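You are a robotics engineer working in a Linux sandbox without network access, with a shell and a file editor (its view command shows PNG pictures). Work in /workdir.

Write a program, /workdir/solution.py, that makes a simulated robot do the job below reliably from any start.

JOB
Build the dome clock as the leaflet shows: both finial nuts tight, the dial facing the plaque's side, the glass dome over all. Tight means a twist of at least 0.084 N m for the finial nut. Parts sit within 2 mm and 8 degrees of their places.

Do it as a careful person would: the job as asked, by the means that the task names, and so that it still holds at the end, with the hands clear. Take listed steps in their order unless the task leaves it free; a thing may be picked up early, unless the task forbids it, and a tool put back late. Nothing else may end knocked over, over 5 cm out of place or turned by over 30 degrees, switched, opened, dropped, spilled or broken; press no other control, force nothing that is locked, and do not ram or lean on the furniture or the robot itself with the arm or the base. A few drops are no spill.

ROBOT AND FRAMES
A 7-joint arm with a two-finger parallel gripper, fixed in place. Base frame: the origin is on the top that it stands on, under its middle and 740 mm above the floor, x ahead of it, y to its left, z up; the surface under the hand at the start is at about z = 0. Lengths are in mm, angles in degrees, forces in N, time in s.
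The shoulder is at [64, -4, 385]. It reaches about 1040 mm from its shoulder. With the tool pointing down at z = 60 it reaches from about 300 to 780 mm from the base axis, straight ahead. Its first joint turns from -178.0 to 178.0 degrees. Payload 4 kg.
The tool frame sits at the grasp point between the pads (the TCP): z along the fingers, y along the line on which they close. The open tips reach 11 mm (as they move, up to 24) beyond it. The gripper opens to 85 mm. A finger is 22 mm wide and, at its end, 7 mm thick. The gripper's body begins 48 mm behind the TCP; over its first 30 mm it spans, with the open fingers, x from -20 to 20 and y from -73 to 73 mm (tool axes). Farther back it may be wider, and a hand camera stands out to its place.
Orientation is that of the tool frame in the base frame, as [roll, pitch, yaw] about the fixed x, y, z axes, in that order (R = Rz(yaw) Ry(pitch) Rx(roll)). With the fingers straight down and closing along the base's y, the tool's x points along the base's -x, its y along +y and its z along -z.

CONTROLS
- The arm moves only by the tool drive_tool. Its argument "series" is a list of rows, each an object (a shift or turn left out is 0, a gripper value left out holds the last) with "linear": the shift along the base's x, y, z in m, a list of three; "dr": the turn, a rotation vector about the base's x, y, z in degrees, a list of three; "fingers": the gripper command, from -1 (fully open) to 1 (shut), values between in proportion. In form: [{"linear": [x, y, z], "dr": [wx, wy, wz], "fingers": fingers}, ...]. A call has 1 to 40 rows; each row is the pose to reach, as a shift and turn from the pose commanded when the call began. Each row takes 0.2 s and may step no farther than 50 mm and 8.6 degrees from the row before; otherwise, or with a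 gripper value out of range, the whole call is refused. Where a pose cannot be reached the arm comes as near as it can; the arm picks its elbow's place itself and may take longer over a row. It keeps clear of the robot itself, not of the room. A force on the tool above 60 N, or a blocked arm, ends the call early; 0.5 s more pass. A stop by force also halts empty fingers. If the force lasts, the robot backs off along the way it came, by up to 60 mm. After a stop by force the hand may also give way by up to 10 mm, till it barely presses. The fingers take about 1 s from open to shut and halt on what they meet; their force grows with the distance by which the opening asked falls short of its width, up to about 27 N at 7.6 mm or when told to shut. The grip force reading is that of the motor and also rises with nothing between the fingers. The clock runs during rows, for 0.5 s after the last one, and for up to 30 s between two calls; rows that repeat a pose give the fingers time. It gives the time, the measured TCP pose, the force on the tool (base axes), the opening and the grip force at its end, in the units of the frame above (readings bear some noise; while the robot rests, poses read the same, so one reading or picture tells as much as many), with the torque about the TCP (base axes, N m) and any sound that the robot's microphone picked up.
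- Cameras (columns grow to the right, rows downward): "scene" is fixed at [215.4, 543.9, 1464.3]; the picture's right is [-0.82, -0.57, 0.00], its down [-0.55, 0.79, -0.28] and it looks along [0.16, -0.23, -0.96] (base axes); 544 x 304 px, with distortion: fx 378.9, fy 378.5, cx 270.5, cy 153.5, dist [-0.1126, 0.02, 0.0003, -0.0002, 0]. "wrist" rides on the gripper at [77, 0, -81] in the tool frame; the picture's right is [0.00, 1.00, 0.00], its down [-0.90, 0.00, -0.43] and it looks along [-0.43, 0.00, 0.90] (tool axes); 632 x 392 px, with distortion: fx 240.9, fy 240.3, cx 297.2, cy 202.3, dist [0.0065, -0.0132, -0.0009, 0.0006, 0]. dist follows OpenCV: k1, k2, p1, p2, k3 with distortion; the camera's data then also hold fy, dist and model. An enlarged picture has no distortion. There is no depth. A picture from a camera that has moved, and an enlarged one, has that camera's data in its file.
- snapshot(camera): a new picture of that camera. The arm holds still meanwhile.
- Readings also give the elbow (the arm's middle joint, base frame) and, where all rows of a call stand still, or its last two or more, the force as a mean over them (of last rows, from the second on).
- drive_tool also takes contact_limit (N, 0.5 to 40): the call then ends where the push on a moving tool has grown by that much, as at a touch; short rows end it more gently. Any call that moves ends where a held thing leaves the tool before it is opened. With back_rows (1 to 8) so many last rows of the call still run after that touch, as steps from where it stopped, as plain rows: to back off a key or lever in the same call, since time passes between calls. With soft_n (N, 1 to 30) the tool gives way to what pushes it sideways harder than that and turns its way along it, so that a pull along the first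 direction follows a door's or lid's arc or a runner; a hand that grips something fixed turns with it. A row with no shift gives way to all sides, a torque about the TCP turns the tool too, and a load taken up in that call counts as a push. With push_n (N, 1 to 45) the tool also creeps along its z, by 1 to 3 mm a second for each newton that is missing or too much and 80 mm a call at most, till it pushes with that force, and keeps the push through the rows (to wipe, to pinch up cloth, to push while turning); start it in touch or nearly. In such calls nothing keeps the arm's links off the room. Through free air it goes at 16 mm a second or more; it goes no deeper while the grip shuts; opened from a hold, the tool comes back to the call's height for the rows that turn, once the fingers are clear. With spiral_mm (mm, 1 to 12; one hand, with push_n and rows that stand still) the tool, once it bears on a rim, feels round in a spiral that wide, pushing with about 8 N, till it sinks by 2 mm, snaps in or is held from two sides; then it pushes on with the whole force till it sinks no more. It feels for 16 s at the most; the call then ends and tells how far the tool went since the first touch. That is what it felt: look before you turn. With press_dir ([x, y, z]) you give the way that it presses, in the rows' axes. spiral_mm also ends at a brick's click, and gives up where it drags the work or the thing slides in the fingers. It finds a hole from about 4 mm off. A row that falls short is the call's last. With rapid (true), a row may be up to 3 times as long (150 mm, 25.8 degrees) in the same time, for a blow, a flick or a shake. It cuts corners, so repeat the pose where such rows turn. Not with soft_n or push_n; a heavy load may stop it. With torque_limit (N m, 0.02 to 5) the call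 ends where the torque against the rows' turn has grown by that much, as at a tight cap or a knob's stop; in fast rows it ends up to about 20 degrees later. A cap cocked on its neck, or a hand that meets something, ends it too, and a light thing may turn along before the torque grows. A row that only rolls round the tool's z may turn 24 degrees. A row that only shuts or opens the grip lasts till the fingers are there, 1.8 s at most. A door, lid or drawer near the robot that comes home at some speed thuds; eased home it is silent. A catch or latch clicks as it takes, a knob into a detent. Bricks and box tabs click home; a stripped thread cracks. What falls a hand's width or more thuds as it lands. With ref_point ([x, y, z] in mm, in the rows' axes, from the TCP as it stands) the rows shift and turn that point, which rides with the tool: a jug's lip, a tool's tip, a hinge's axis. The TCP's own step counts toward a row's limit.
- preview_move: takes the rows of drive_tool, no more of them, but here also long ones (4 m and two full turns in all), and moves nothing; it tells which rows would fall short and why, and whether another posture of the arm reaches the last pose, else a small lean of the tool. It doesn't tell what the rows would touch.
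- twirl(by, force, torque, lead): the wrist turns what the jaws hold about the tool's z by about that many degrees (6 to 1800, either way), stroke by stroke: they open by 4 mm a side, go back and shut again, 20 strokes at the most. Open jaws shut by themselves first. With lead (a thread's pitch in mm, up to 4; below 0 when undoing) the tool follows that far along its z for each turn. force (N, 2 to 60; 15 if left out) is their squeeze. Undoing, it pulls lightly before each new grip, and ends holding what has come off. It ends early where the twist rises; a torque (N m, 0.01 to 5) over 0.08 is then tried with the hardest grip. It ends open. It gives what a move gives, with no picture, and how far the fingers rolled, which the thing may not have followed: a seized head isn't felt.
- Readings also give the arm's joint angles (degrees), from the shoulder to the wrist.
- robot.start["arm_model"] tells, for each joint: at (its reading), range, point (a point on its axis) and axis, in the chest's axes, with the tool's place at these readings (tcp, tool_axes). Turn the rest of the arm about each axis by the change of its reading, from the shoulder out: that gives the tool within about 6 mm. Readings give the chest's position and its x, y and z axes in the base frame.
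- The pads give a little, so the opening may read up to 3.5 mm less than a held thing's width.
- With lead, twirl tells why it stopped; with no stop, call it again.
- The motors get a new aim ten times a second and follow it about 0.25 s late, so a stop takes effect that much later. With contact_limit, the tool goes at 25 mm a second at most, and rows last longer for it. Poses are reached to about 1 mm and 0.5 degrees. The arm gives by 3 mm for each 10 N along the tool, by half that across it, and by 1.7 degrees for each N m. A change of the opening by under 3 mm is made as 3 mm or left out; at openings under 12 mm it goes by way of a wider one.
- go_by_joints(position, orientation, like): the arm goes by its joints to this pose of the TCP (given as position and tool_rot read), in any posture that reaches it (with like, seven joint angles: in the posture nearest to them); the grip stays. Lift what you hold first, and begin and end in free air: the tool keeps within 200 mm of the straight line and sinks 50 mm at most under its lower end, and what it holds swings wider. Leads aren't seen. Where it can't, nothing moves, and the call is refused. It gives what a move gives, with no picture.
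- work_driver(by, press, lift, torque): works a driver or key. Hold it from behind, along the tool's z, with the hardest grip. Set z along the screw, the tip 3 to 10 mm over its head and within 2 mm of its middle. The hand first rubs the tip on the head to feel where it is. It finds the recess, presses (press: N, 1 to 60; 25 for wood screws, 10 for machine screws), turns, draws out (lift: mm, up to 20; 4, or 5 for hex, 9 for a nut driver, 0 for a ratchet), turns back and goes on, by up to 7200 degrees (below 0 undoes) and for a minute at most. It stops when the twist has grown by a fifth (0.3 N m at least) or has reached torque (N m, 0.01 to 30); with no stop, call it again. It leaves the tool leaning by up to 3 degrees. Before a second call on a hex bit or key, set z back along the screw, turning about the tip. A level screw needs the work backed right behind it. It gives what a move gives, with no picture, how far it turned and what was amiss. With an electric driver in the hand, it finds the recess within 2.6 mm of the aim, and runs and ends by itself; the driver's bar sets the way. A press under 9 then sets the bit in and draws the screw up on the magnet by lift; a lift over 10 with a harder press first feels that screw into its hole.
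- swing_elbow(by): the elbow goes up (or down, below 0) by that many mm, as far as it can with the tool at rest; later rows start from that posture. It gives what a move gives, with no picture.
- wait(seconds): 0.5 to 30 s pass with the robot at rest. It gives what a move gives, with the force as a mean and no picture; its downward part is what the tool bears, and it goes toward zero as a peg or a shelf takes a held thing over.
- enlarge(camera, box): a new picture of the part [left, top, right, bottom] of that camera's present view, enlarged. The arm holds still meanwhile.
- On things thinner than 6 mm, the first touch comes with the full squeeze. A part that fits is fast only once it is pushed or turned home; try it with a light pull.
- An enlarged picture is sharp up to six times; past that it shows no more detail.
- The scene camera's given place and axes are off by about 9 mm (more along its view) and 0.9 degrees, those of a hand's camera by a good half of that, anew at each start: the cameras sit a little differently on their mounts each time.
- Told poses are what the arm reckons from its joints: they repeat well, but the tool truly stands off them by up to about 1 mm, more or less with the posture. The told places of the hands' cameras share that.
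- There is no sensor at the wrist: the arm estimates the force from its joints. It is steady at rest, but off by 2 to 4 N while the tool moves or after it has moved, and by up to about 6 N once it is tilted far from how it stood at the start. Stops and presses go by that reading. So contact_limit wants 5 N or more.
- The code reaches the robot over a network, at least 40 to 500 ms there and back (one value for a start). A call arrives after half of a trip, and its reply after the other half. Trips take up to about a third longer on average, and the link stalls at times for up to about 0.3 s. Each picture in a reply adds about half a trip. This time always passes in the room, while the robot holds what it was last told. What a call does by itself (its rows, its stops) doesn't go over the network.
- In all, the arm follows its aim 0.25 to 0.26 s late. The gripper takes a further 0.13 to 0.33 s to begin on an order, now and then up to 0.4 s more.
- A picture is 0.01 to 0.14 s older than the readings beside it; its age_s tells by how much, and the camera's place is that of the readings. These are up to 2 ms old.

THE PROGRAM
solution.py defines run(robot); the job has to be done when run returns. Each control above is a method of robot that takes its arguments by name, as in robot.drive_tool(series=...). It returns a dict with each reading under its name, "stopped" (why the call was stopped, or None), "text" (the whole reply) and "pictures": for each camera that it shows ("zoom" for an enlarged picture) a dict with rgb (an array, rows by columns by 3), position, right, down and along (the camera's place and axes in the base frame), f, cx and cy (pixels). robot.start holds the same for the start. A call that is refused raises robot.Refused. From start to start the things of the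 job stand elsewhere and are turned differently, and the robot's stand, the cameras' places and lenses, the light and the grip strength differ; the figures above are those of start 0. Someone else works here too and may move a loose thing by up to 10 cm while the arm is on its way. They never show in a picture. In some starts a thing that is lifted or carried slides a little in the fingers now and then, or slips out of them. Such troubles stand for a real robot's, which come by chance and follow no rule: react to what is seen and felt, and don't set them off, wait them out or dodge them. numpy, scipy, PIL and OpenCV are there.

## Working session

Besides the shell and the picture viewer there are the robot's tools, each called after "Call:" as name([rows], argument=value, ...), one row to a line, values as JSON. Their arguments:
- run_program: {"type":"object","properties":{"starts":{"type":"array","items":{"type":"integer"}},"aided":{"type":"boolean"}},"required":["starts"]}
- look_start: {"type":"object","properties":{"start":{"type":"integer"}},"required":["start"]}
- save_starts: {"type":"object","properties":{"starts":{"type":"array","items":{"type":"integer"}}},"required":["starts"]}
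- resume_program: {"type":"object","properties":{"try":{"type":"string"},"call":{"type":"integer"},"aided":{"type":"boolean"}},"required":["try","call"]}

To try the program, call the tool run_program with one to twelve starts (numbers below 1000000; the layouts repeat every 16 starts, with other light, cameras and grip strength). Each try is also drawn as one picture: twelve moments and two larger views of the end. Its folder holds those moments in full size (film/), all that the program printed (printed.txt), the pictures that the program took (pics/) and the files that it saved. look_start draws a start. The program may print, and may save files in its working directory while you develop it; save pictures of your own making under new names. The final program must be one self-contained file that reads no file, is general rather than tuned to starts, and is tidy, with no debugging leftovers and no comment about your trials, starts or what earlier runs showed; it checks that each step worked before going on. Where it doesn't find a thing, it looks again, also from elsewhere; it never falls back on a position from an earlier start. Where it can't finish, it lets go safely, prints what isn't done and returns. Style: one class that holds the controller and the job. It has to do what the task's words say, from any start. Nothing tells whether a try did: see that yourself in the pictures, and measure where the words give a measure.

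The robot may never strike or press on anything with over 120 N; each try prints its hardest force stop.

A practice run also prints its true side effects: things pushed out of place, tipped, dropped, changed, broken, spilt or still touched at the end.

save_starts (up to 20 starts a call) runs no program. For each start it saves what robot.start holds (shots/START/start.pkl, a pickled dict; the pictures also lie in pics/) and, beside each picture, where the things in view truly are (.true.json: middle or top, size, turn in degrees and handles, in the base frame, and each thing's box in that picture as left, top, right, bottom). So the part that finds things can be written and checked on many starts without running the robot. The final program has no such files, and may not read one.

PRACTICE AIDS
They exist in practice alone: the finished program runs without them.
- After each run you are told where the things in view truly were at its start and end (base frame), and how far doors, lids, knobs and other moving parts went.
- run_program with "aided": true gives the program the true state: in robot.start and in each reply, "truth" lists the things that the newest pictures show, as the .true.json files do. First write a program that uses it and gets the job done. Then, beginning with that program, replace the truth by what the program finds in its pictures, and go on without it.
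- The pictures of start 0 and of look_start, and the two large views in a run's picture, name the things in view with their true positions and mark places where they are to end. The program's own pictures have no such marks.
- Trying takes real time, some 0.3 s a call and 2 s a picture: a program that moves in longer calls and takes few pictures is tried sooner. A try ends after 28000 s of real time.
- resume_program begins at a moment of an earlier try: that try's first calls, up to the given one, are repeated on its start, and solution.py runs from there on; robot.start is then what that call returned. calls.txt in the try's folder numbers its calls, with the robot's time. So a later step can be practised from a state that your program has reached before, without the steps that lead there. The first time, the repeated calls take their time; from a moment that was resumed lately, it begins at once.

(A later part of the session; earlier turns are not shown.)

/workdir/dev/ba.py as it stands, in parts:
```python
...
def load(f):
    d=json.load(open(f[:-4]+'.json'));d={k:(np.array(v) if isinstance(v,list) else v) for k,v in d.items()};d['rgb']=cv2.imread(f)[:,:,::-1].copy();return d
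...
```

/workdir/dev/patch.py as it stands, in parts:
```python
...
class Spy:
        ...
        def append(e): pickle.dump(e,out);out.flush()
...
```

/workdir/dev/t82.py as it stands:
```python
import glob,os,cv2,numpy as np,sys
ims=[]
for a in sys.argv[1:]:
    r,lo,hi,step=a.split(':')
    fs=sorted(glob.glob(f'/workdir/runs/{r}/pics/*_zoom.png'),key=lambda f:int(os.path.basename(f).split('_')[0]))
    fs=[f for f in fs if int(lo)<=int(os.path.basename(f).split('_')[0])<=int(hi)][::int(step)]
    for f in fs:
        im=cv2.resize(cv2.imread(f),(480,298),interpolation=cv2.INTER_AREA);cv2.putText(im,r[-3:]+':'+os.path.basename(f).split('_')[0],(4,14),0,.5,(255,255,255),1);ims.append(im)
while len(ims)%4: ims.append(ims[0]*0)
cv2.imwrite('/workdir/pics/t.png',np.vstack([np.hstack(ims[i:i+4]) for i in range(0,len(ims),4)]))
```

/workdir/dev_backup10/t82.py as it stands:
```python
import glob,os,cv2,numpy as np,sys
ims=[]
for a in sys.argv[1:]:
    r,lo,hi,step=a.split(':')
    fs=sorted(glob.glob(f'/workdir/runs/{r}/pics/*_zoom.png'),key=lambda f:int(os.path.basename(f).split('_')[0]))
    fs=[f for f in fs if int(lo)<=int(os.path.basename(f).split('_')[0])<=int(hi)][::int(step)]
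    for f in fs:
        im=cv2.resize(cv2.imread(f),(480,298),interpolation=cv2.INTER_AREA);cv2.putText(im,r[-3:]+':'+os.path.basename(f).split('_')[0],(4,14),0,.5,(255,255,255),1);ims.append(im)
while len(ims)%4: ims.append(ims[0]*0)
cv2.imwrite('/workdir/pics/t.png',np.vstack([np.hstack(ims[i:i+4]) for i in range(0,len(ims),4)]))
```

View /workdir/pics/t.png

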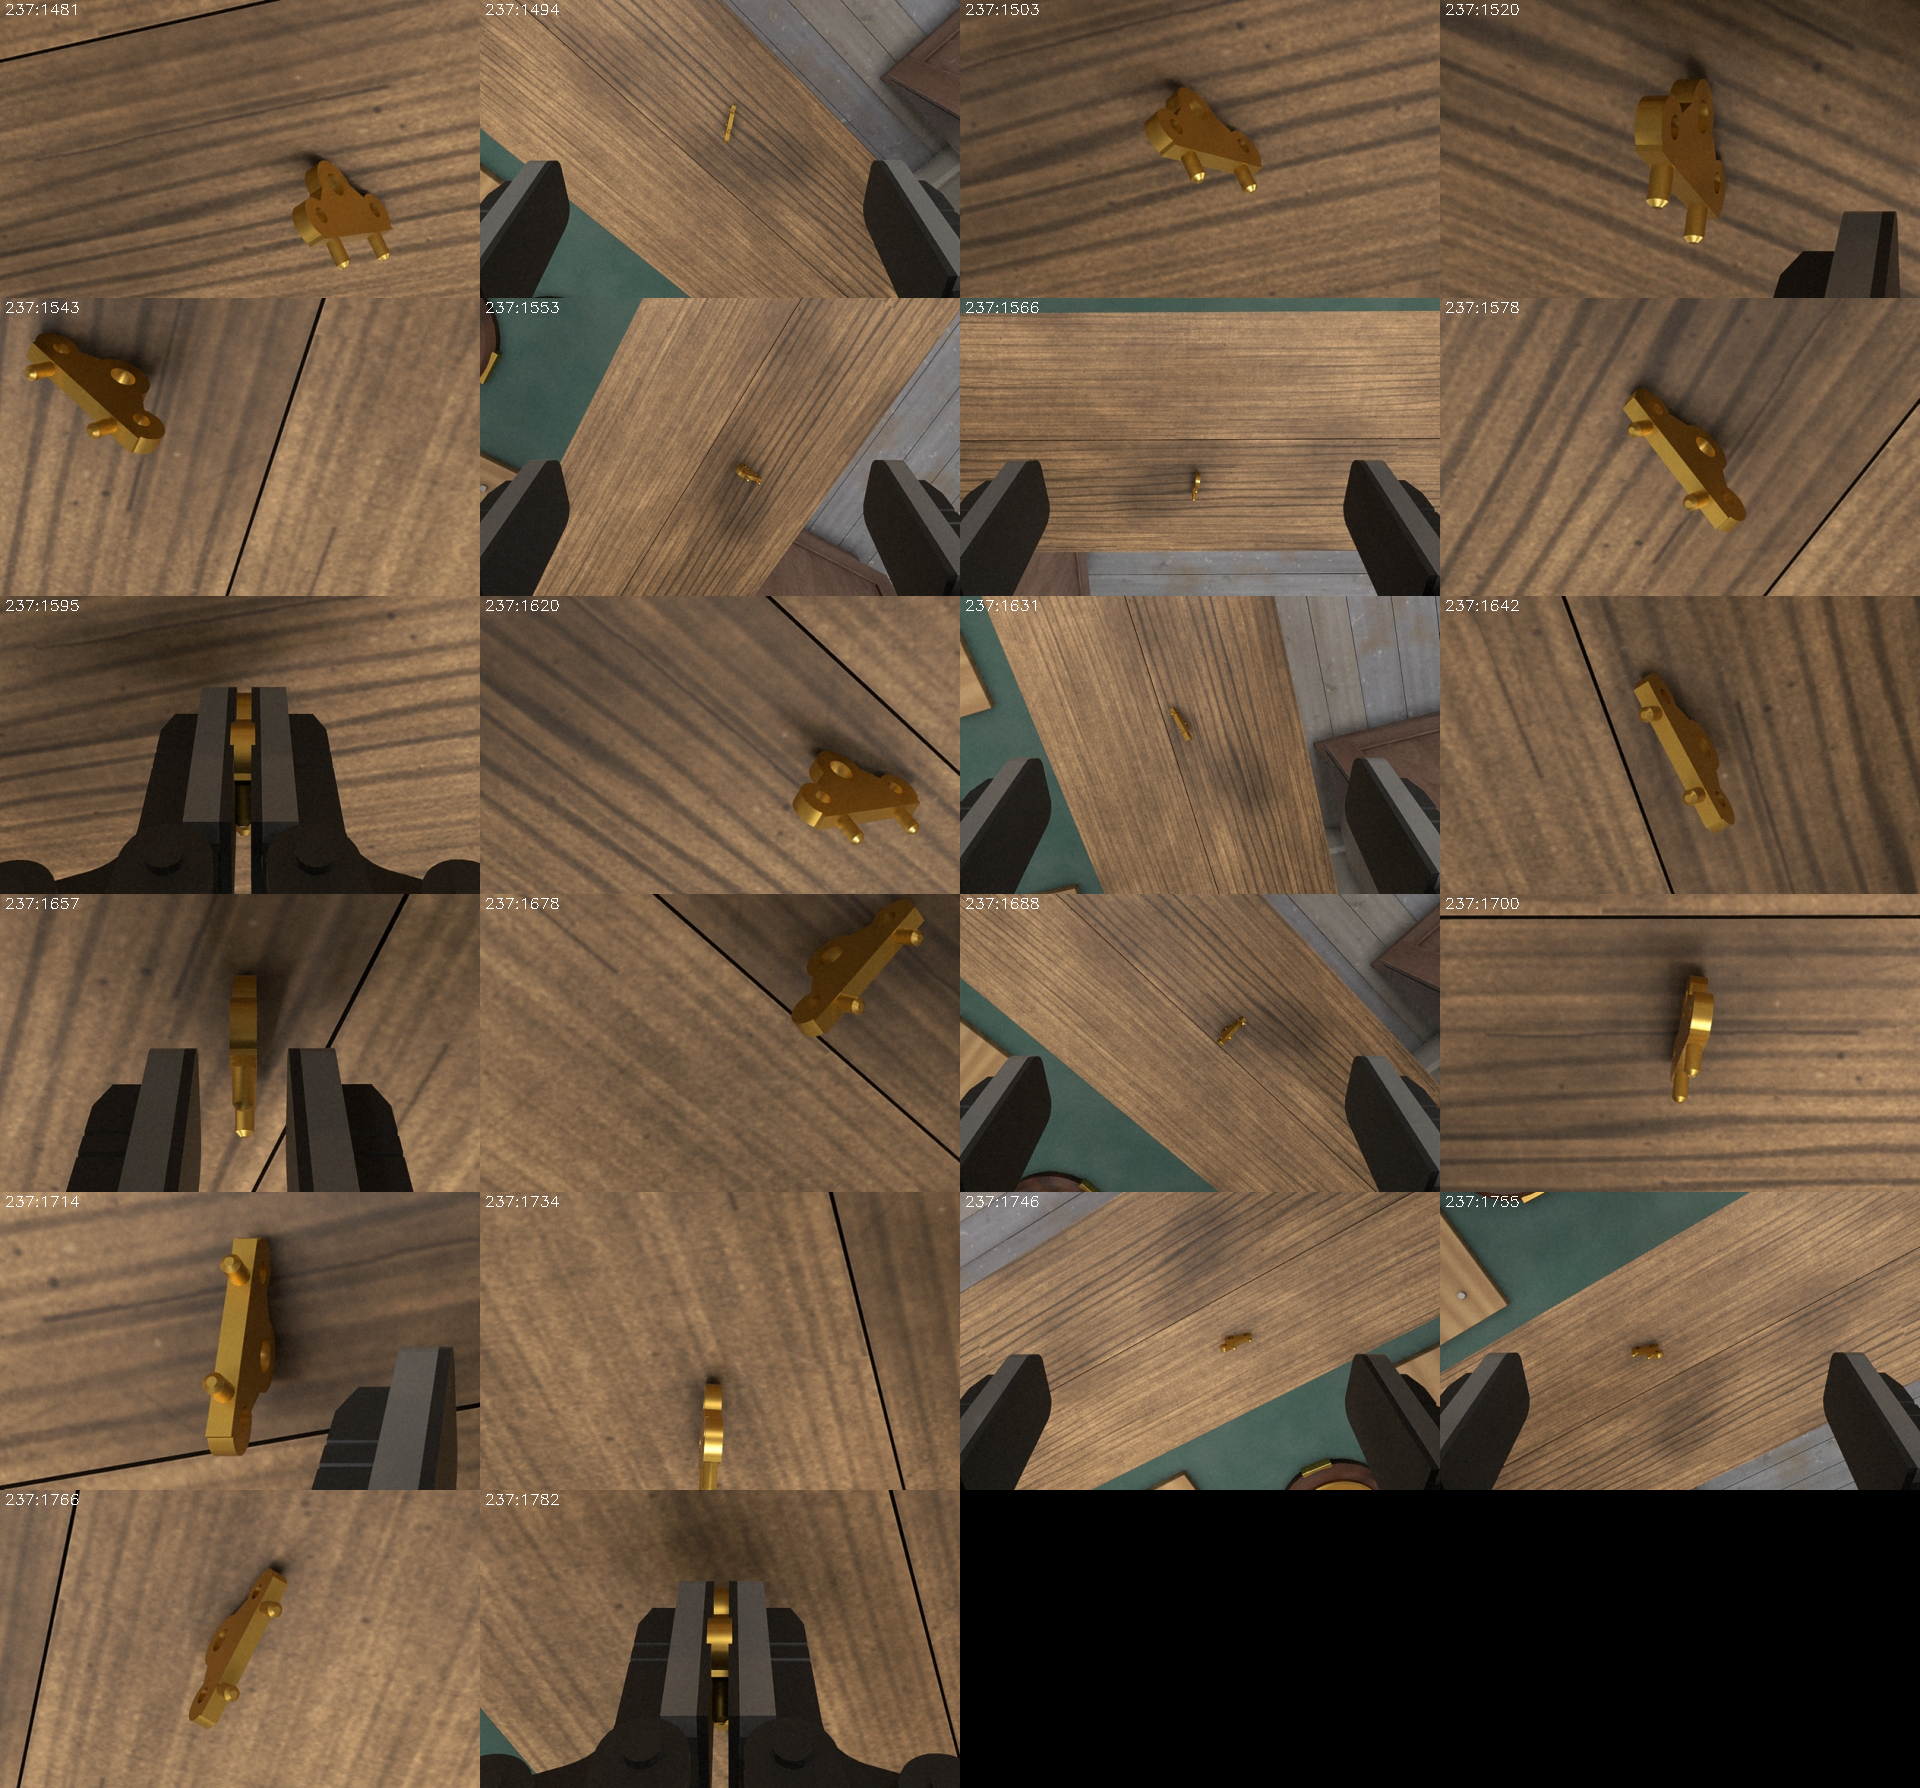

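```bash
cd /workdir && ls runs/040_start237/pics/*_zoom.png | sed 's/.*\///; s/_zoom.png//' | sort -n | awk '$1>1150 && $1<1490' | tr '\n' ' '; python3 dev/t82.py 040_start237:1240:1482:4; python3 -c "
import cv2;im=cv2.imread('/workdir/pics/t.png');print(im.shape);cv2.imwrite('/workdir/pics/t.png',cv2.resize(im,None,fx=.8,fy=.8,interpolation=cv2.INTER_AREA))"
```

```text
1154 1168 1172 1178 1185 1188 1193 1196 1197 1199 1200 1238 1239 1246 1249 1254 1258 1259 1261 1262 1268 1269 1277 1280 1289 1292 1297 1301 1305 1312 1318 1324 1327 1332 1338 1339 1341 1342 1346 1347 1349 1350 1354 1355 1357 1358 1362 1363 1365 1366 1370 1371 1373 1374 1378 1379 1381 1382 1386 1387 1389 1390 1394 1395 1397 1398 1418 1421 1426 1429 1432 1435 1438 1441 1445 1449 1456 1459 1464 1478 1481 1486 1489 (1490, 1920, 3)
```

View /workdir/pics/t.png

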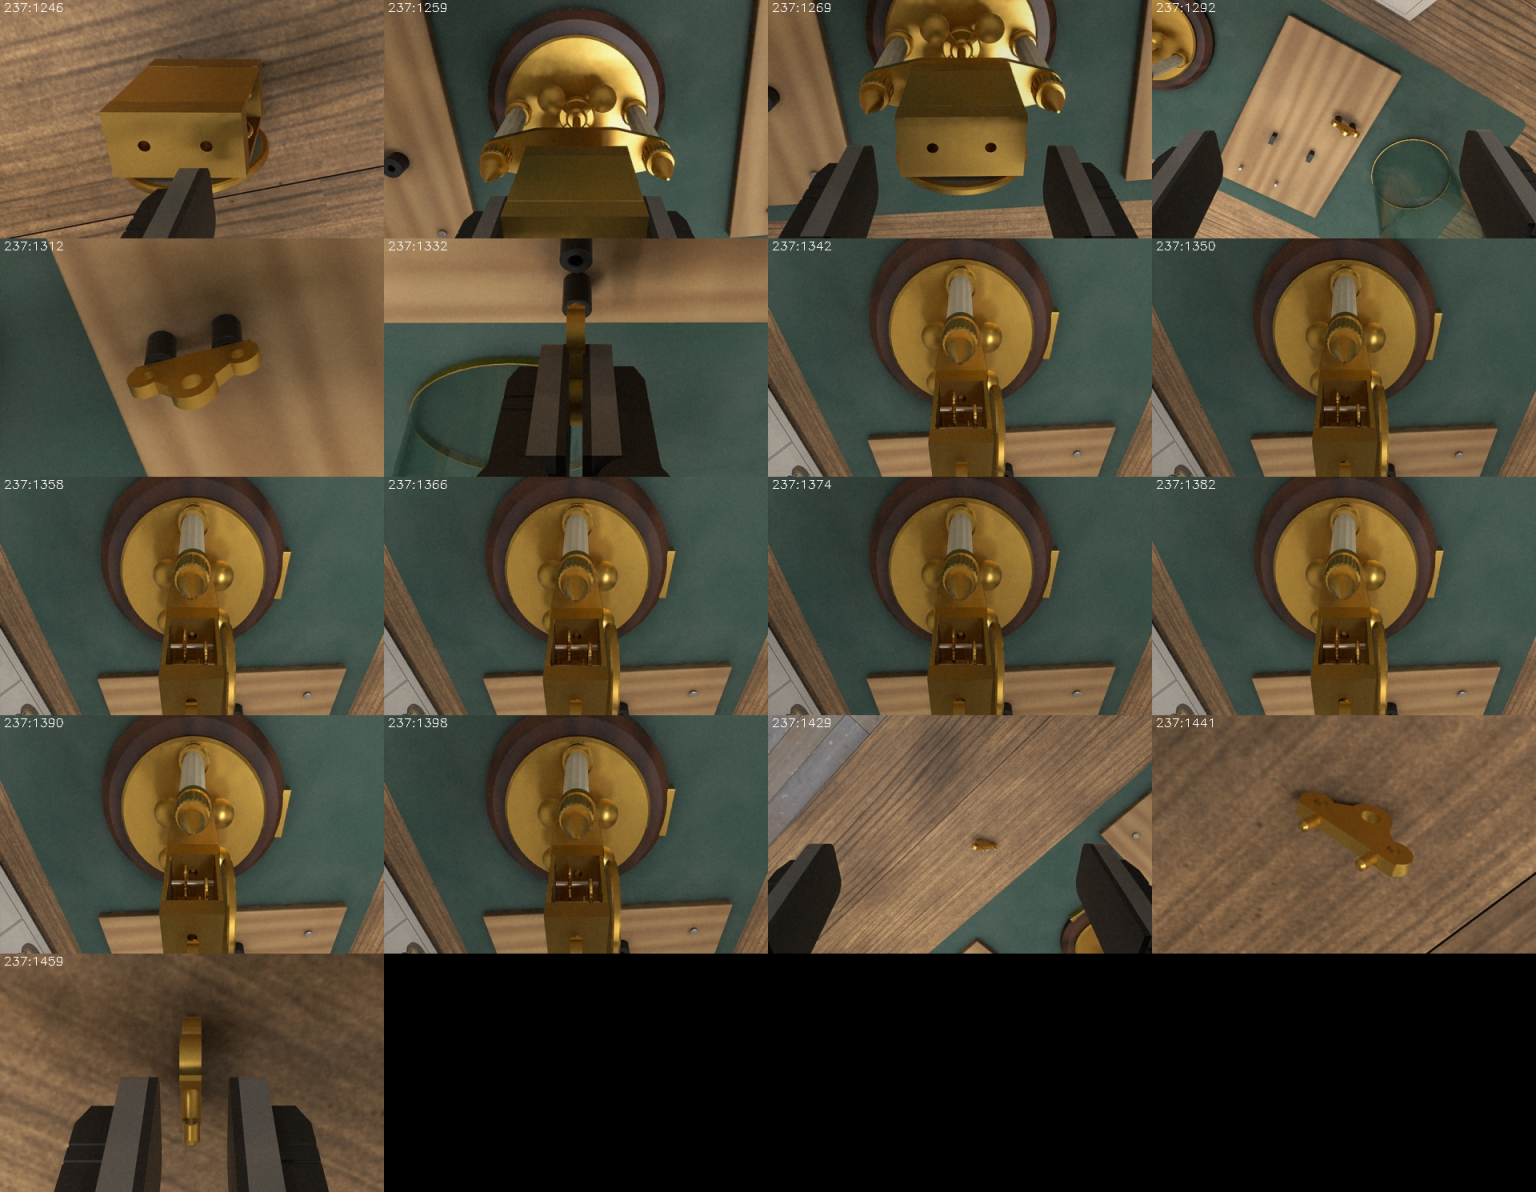

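```bash
cd /workdir && python3 - <<'E'
import cv2,numpy as np
ns=[1277,1280,1324,1327,1332,1338,1341,1349,1365,1381,1389,1397]
ims=[]
for n in ns:
    im=cv2.imread(f'runs/040_start237/pics/{n}_zoom.png');im=cv2.resize(im,(520,322),interpolation=cv2.INTER_AREA);cv2.putText(im,str(n),(4,14),0,.5,(255,255,255),1);ims.append(im)
cv2.imwrite('pics/t.png',np.vstack([np.hstack(ims[i:i+3]) for i in range(0,12,3)]))
E
sed -n '1265,1350p' runs/040_start237/calls.txt | awk '{printf "%s:%s:%s ", $1,$2, substr($4,1,2)}'; cat runs/040_start237/pics/1341_zoom.json; cat dev/sv.py; cat dev/x_mid.py; cat dev/patch.py
```

```text
1265:2764.4:dr 1266:2764.5:en 1267:2764.8:en 1268:2766.5:dr 1269:2766.6:en 1270:2766.9:en 1271:2768.4:dr 1272:2770.6:dr 1273:2772.2:dr 1274:2772.5:en 1275:2772.6:en 1276:2774.2:dr 1277:2774.3:en 1278:2774.5:en 1279:2776.1:dr 1280:2778.3:dr 1281:2780.1:dr 1282:2780.3:en 1283:2780.5:en 1284:2782.1:dr 1285:2782.2:en 1286:2782.4:en 1287:2783.9:dr 1288:2786.1:dr 1289:2788.0:dr 1290:2788.1:en 1291:2788.3:en 1292:2789.9:dr 1293:2790.0:en 1294:2790.2:en 1295:2791.7:dr 1296:2793.9:dr 1297:2795.8:dr 1298:2795.9:en 1299:2796.1:en 1300:2797.6:dr 1301:2797.8:en 1302:2798.0:en 1303:2799.6:dr 1304:2801.8:dr 1305:2803.6:dr 1306:2803.7:en 1307:2803.9:en 1308:2805.4:dr 1309:2805.6:en 1310:2805.8:en 1311:2807.1:dr 1312:2809.3:dr 1313:2811.1:dr 1314:2811.2:en 1315:2811.4:en 1316:2813.2:dr 1317:2813.3:en 1318:2813.5:en 1319:2815.0:dr 1320:2817.2:dr 1321:2819.0:dr 1322:2819.1:en 1323:2819.3:en 1324:2820.8:dr 1325:2820.9:en 1326:2821.1:en 1327:2822.6:dr 1328:2824.8:dr 1329:2826.7:dr 1330:2827.9:dr 1331:2830.1:dr 1332:2833.5:go 1333:2836.9:go 1334:2840.2:go 1335:2843.0:dr 1336:2845.6:dr 1337:2846.8:dr 1338:2848.9:dr 1339:2850.5:dr 1340:2852.4:dr 1341:2855.1:dr 1342:2858.9:go 1343:2862.5:go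 1344:2864.3:dr 1345:2864.4:en 1346:2868.6:go 1347:2869.8:dr 1348:2869.9:en 1349:2874.1:go 1350:2877.8:go {"position": [575.9, 207.6, 226.5], "right": [-0.0581, -0.9983, 0.0066], "down": [-0.6832, 0.0446, 0.7288], "along": [-0.7278, 0.0379, -0.6847], "f": 792.3, "cx": 329.9, "cy": 70.0, "age_s": 0.02}exec(open('/workdir/dev/dv.py').read())
for f in ('p4','p4b'): exec(open(f'/workdir/dev/{f}.py').read())
exec(open('/workdir/dev/p5.py').read()+open('/workdir/dev/p6.py').read())
import pickle,time
def unpk(v,E=np.eye(4),name=''):
    return Record(rgb=cv2.imdecode(v['png'],1),told=v['told'],pose=v['told']@E if v['tool'] is not None else v['told'],f=v['f'],centre=v['centre'],cache={},weight=1.,name=name,
      blockers=[(hand(85,False),v['tool'],.8)] if v['tool'] is not None else [])
def SV(s,cal=True):
    f=sorted(glob.glob(f'/workdir/runs/01[234]_start{s}/survey.pkl'))[-1]
    d=pickle.load(open(f,'rb'));E=np.eye(4);d=Record(**d)
    if cal: E,d.table=pickle.load(open(f'/workdir/dev/cal{s}.pkl','rb'))
    d.E=E;d.wide=[unpk(v,E,f'w{i}') for i,v in enumerate(d.wide)];d.views=[unpk(v,E,f'{s}:{i}') for i,v in enumerate(d.views)]
    return d
DEBUG=0
NAMES={'base':'dome clock base','platform':'clock platform','movement':'dome clock movement','crest':'dial crest'}
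def offline(s):
    class R: pass
    r=R();r.start=pickle.load(open(f'/workdir/shots/{s%16}/start.pkl','rb'))
    c=Clockmaker(r);d=SV(s);c.mat,c.wood=find_mat(d.wide);c.correction=d.E;c.table=np.percentile((d.table - c.mat[:2, 3]) @ c.mat[:2, :2], [0.3, 99.7], axis=0)
    return c,d
def compare(c,truth,quiet=True):
    out=[]
    for t in c.things:
        tr=[x for x in truth if x['name']==NAMES.get(t.kind.name,t.kind.name)]
        if not tr: continue
        w=carry(t.pose,t.kind.shape.corners);m=carry(t.pose,t.kind.shape.middle)
        x=min(tr,key=lambda x:np.linalg.norm(m-x['centre']));e=m-x['centre'];tilt=angle(t.pose[:3,2],Z)
        dy=wrap(bearing(t.pose[:3,0])-x['yaw'],t.kind.period) if t.kind.period and tilt<40 else 0
        bad=np.linalg.norm(e)>2.6 or (t.kind is not BALL and abs(tilt-x['tilt'])>6) or abs(dy)>4
        if bad or not quiet: out.append(f"{t.kind.name} {m[:2].round()} e{e.round(1)} tilt {tilt:.0f}/{x['tilt']} dy {dy:.0f}")
    return out
ALL=[BASE,CUP,CARRIER,BALL,PLINTH,COLUMN,PLATFORM,NUT,MOVEMENT,CREST,DOME,LEFT_BOARD,RIGHT_BOARD,LEAFLET,STAND];KN={k.name:k for k in ALL}
KN['x']=COLUMN
def stock(s):
    f=sorted(glob.glob(f'/workdir/runs/*_start{s}/stock.pkl'))[-1];d=Record(**pickle.load(open(f,'rb')))
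    for e in d.log+getattr(d,'balls',[]): e['views']=[unpk(v,d.E) for v in e['views']]
    return d
exec(open('/workdir/dev/p5.py').read()+open('/workdir/dev/p6.py').read()+open('/workdir/dev/p7.py').read())
def restore(path,joints=None):
    """A Clockmaker from a state pickle (or a state dict in fits.pkl)."""
    s=pickle.load(open(path,'rb')) if isinstance(path,str) else path
    c=Clockmaker(Record(start=pickle.load(open('/workdir/shots/0/start.pkl','rb'))))
    for a in('correction','mat','wood','table','mount','wall','aim','tool','gap'): setattr(c,a,s[a])
    c.things=[];c.wood=tuple(c.wood)
    for n,T,seat,st in s['things']: t=Thing(KN[n],T);t.seat=seat;t.staged=st;c.things.append(t)
    if s['held'] is not None: c.held=c.things[s['held']];c.grip=Record(**s['grip'])
    q=s.get('joints')
    if q is None: q=posture(c.aim,c.joints)[0]
    if q is not None: c.joints=q
    return c
def fits(run):
    f=open(glob.glob(f'/workdir/runs/{run}*/fits.pkl')[0],'rb');L=[];P={}
    while True:
        try: e=pickle.load(f)
        except Exception: break
        if isinstance(e,list): return e
        for v in e['views']: v['png']=P.setdefault(v['name'],v['png'])
        L.append(e)
    return L
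def mkviews(e):
    return [Record(rgb=cv2.imdecode(v['png'],1),told=v['told'],pose=v['pose'],f=v['f'],centre=v['centre'],cache={},name=str(v['name']),blockers=[(hand(round(v['gap']),False),v['tool'],.8)]) for v in e['views']]
def picviews(run,a,b,c):
    out=[]
    for n in range(a,b+1):
        for f in glob.glob(f'/workdir/runs/{run}*/pics/{n:03d}_zoom.png'):
            v=load(f,c.correction);v.blockers=[(hand(85,False),v.told@inverse(c.mount),.8)];out.append(v)
    return out

_run=run
def run(robot):
    pics={}
    for cam in ('scene','wrist'): pics.update(robot.snapshot(camera=cam)['pictures'])
    class R:
        def __getattr__(s,n): return getattr(robot,n)
    r=R();r.start=dict(robot.start,pictures=pics)
    _run(r)
def main(c):
    f=c.find_level
    def find_level():
        base=c.the(BASE)
        for kind,seat in STEPS[:5]:
            t=Thing(kind,base.pose@seat);t.seat=seat;c.things.append(t)
        f()
        for t in c.clock(): t.pose=base.pose@t.seat
        c.sight_carrier()
        c.scan_clock()
    c.find_level=find_level
    m=c.sweep
    def sweep(d): c.robot.log('== SWEEP',d);m(d)
    c.sweep=sweep
    c.attempt(c.take_stock)
    for step in STEPS[5:7]:
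        if not c.attempt(c.assemble,*step): break
    c.attempt(c.retire)

import pickle,time,sys,traceback
np.set_printoptions(suppress=True,precision=2,linewidth=170)
ALL=[BASE,CUP,CARRIER,BALL,PLINTH,COLUMN,PLATFORM,NUT,MOVEMENT,CREST,DOME,LEFT_BOARD,RIGHT_BOARD,LEAFLET,STAND];KN={k.name:k for k in ALL}
class Spy:
    def __init__(s,robot): s.r=robot;s.n=0;s.start=robot.start;s.Refused=robot.Refused;s.truth={};s.f=open('log.txt','w',buffering=1);s.last=None;s.known={}
    def log(s,*a): print(f'[{s.n}]',*a,file=s.f)
    def __getattr__(s,name):
        def call(**k):
            s.n+=1
            try: r=getattr(s.r,name)(**k)
            except s.Refused as e: s.log(name,'REFUSED',e,np.round(k.get('like',0)),np.round(k.get('position',0)),'from',s.c.joints.round());raise
            if 'truth' in r:
                s.truth=r['truth']
                for t in s.truth:
                    old=s.known.setdefault(t['name'],[]);p=np.array(t['centre'],float)
                    if not any(np.linalg.norm(p-o)<10 for o in old) and not(s.c.held and np.linalg.norm(p-s.c.held.pose[:3,3])<330 and s.c.held.kind.name.split()[-1] in t['name']):
                        if s.n>60: s.log('  NEWPOS',t['name'],p,'tilt',t['tilt'],'nearest old',min([int(np.linalg.norm(p-o)) for o in old],default=-1),'tool',s.c.tool[:3,3].round())
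                        old.append(p)
            if 'position' in r:
                s.last=r;extra={a:b for a,b in k.items() if a not in('series','position','orientation','like')}
                s.log(' .',name[:5],len(k.get('series',[])),extra or '',r['position'],r['tool_rot'],'F',r['contact_force'],'g',r['finger_gap'],'q',[round(x) for x in r['joint angles']],'t',r['clock'],*(['STOP',r['stopped']] if r['stopped'] else []),*[f'{a}={r[a]}' for a in r if 'sound' in a or 'heard' in a])
                if name not in('drive_tool','go_by_joints') or r['stopped']: s.log('   TEXT',r['text'][:700].replace('\n',' | '))
            return r
        return call
def state(c):
    return dict(things=[(t.kind.name,t.pose.copy(),t.seat,t.staged) for t in c.things],held=c.things.index(c.held) if c.held in c.things else None,grip=c.grip and dict(vars(c.grip)),
        tool=c.tool,gap=c.gap,**{a:getattr(c,a,None) for a in('correction','mat','wood','table','mount','wall','aim','floor','lost','joints','datum')})
def instrument(c,spy):
    G=globals();out=open('fits.pkl','wb')
    class LOG:
        def append(e): pickle.dump(e,out);out.flush()
    pic=c.picture
    def picture(*a,**k):
        v=pic(*a,**k);v.name=spy.n;v.tool=c.tool;v.gap=c.gap
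        if c.held: spy.log('  off aim',(c.tool-c.aim)[:3,3],twist(c.aim,c.tool))
        return v
    c.picture=picture
    PNG=set()
    def pv(v):
        png=None if v.name in PNG else cv2.imencode('.png',v.rgb)[1];PNG.add(v.name)
        return dict(png=png,name=v.name,pose=v.pose,told=v.told,f=v.f,centre=v.centre,tool=v.tool,gap=v.gap)
    f0=G['fit'];f1=G['recognise'];f2=G['find_hole']
    def fit(shape,T,views,*a,**k):
        r=f0(shape,T,views,*a,**k);who=sys._getframe(1).f_code.co_name
        if who=='settle' and sys._getframe(2).f_code.co_name=='refit':
            fr=sys._getframe(2);who='refit' if T is fr.f_locals['thing'].pose else 'rival'
            if who=='rival' and r[1]>.3: spy.log('    rival',r[0][:3,3]-fr.f_locals['thing'].pose[:3,3],f'share {r[1]:.2f} len {r[2]:.0f}')
        if who in('refit','settle'):
            kind=[x for x in ALL if x.shape is shape][0];d=r[0][:3,3]-T[:3,3];w=twist(T,r[0])
            if who=='settle': d=d@c.tool[:3,:3];w=w@c.tool[:3,:3]
            if who=='settle' and sys._getframe(2).f_code.co_name!='sight_held': return r
            spy.log('  fit',who,kind.name,[v.name for v in views],'d',d,'w',w,f'share {r[1]:.2f} len {r[2]:.0f}')
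            s=state(c);LOG.append(dict(n=spy.n,who=who,kind=kind.name,prior=T,pose=r[0],share=r[1],views=[pv(v) for v in views],state=s,truth=spy.truth))
        return r
    def recognise(guesses,hints,views,*a):
        r=f1(guesses,hints,views,*a);L=sys._getframe(1).f_locals;kinds=L.get('kinds') or list(dict.fromkeys(c.missing()))
        spots=L.get('spots') or [L['spot']+Z*h for h in {float(c.support(L['spot'],12*s)) for s in SIDES}]
        spy.log('  recognise',[v.name for v in views],r and f'{r.kind.name} {carry(r.pose,r.kind.shape.middle)} tilt {angle(r.pose[:3,2],Z):.0f} share {r.share:.2f}')
        s=state(c);LOG.append(dict(n=spy.n,who='recognise',kinds=[k.name for k in kinds],spots=spots,kind=r and r.kind.name,pose=r and r.pose,views=[pv(v) for v in views],state=s,truth=spy.truth))
        return r
    def find_hole(ball,views,others):
        r=f2(ball,views,others);tr=[t['tilt'] for t in spy.truth if 'ball' in t['name'] and np.linalg.norm(t['centre']-ball[:3,3])<14]
        spy.log('  hole',f'tilt {angle(r[0],-Z):.0f} az {bearing(r[0]):.0f} score {r[1]:.1f} truth',tr)
        s=state(c);LOG.append(dict(n=spy.n,who='hole',kind=BALL.name,pose=ball,views=[pv(v) for v in views],state=s,truth=spy.truth))
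        return r
    G.update(fit=fit,recognise=recognise,find_hole=find_hole)
    def wrapm(name,show):
        m=getattr(c,name)
        def w(*a,**k):
            if name in('assemble','insert','tighten','set_down','search','examine_ball'): pickle.dump(dict(state(c),lenses=c.lenses),open(f'state_{spy.n}.pkl','wb'))
            spy.log('==',name,show(*a),f'cpu {time.process_time():.0f}')
            try: return m(*a,**k)
            except Trouble as e: spy.log('!! TROUBLE in',name,e);raise
        setattr(c,name,w)
    def way(w): T=w.tool;return f"c{w.cost:.0f} pitch{w.grip.pitch} hold{w.grip.hold[:3,3]} gap{w.gap} lean{np.degrees(np.arcsin(T[2,0])):.0f}/{np.degrees(np.arcsin(T[2,1])):.0f}"
    wrapm('assemble',lambda k,s:k.name);wrapm('pick',lambda t,w:f'{t.kind.name} {t.pose[:3,3]} tilt {angle(t.pose[:3,2],Z):.0f} '+way(w));wrapm('insert',lambda s:c.held.kind.name)
    for n in('set_down','tighten','recover','survey','take_stock','square_carrier','search','examine_ball','find_clock','make_room','scan_clock','find_dome_again','find_level','work_free'): wrapm(n,lambda *a:'')
    m1=c.detour;m2=c.follow;m3=c.sight_fingers;m4=c.stranded
    def detour(*a): r=m1(*a);spy.log('  DETOUR',r and len(r),len(a[0]),len(a[1]));return r
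    def follow(*a):
        r=m2(*a)
        if not r: spy.log('  SETBACK')
        return r
    def sight_fingers(v): a=c.correction;m3(v);spy.log('  FINGERS',(c.mount@c.correction-c.mount@a)[:3,3])
    def stranded(k,s):
        r=m4(k,s)
        if r: spy.log('  STRANDED',k.name)
        return r
    c.detour,c.follow,c.sight_fingers,c.stranded=detour,follow,sight_fingers,stranded
    m0=c.confirm
    def confirm(t,seat):
        try: m0(t,seat)
        finally: g=t.kind.nearest(c.goal(t.kind,seat),t.pose);spy.log('  SEATED',t.kind.name,t.seat is not None,carry(t.pose,t.kind.shape.middle)-carry(g,t.kind.shape.middle),twist(g,t.pose))
    c.confirm=confirm
    return LOG
def run(robot):
    spy=Spy(robot)
    if RESUME:
        s=pickle.load(open(RESUME,'rb'));spy.start=dict(robot.start,pictures=s['lenses']);spy.n=int(RESUME.split('_')[-1][:-4])
    c=spy.c=Clockmaker(spy)
    if RESUME:
        for a in('correction','mat','wood','table','mount','wall','aim'): setattr(c,a,s[a])
        c.datum=s.get('datum',np.zeros(3));c.tool=shift(-c.datum)@c.tool;c.wood=tuple(c.wood);c.things=[];c.lost=s.get('lost') or []
        for n,T,seat,st in s['things']: t=Thing(KN[n],T);t.seat=seat;t.staged=st;c.things.append(t)
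        if s['held'] is not None: c.held=c.things[s['held']];c.grip=Record(**s['grip'])
    LOG=instrument(c,spy)
    try: main(c)
    except SystemExit: pass
    except Exception: traceback.print_exc(file=sys.stdout)
    for t in spy.truth: spy.log('END',t['name'],t['centre'],t['yaw'],t['tilt'])
    import resource;print('MB',resource.getrusage(0).ru_maxrss//1024,'calls',spy.n,'cpu',round(time.process_time()))
def main(c):
    if not RESUME: return c.build()
    steps=STEPS[len(c.clock())-1:]
    if c.held or c.lost: c.attempt(c.recover)
    while steps and c.attempt(c.assemble,*steps[0]): steps.pop(0)
    c.attempt(c.retire);print('left',len(steps))
```

View /workdir/pics/t.png

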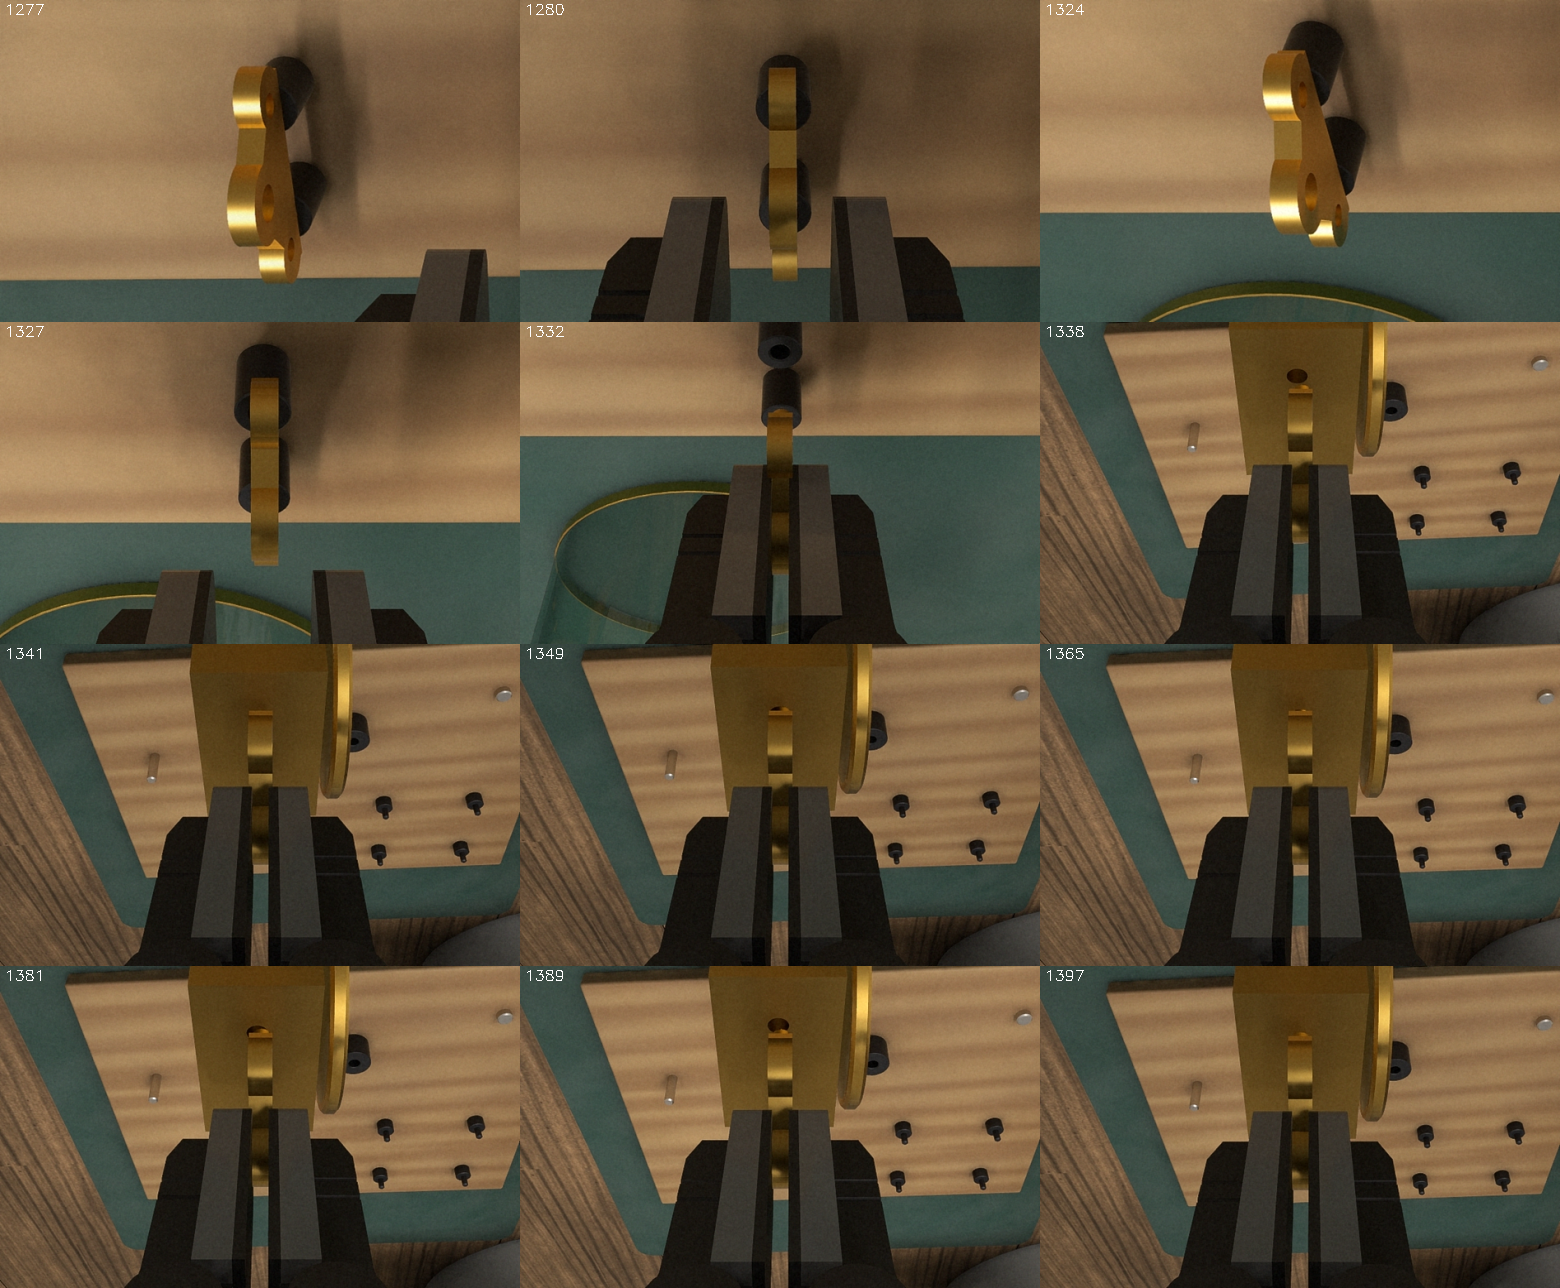

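```bash
cd /workdir && python3 - <<'E'
import cv2,numpy as np,glob,os,json
fs=sorted(glob.glob('runs/040_start237/pics/*_zoom.png'),key=lambda f:int(os.path.basename(f).split('_')[0]))
sel=[]
for f in fs:
    n=int(os.path.basename(f).split('_')[0])
    if n>2500:
        j=json.load(open(f[:-3]+'json'))
        if j['position'][2]<135 or (j['position'][2]<260 and n>3480 and j['f']>700): sel.append((n,f))
print(len(sel),[n for n,_ in sel])
E
```

```text
37 [2532, 2537, 2588, 2593, 2656, 2661, 2701, 2706, 2760, 2765, 2820, 2825, 2886, 2891, 3013, 3018, 3072, 3077, 3140, 3145, 3265, 3270, 3309, 3314, 3367, 3372, 3472, 3478, 3489, 3493, 3497, 3503, 3506, 3511, 3516, 3519, 3527]
```

```bash
cd /workdir && python3 - <<'E'
import cv2,numpy as np
ns=[2886,2891,3013,3018,3072,3077,3140,3145,3265,3270,3309,3314,3367,3372,3472,3478,3489,3493,3497,3503,3506,3511,3519,3527]
ims=[]
for n in ns:
    im=cv2.imread(f'runs/040_start237/pics/{n}_zoom.png');im=cv2.resize(im,(380,236),interpolation=cv2.INTER_AREA);cv2.putText(im,str(n),(4,14),0,.5,(255,255,255),1);ims.append(im)
cv2.imwrite('pics/t.png',np.vstack([np.hstack(ims[i:i+4]) for i in range(0,24,4)]))
E
```

```text
(no output)
```

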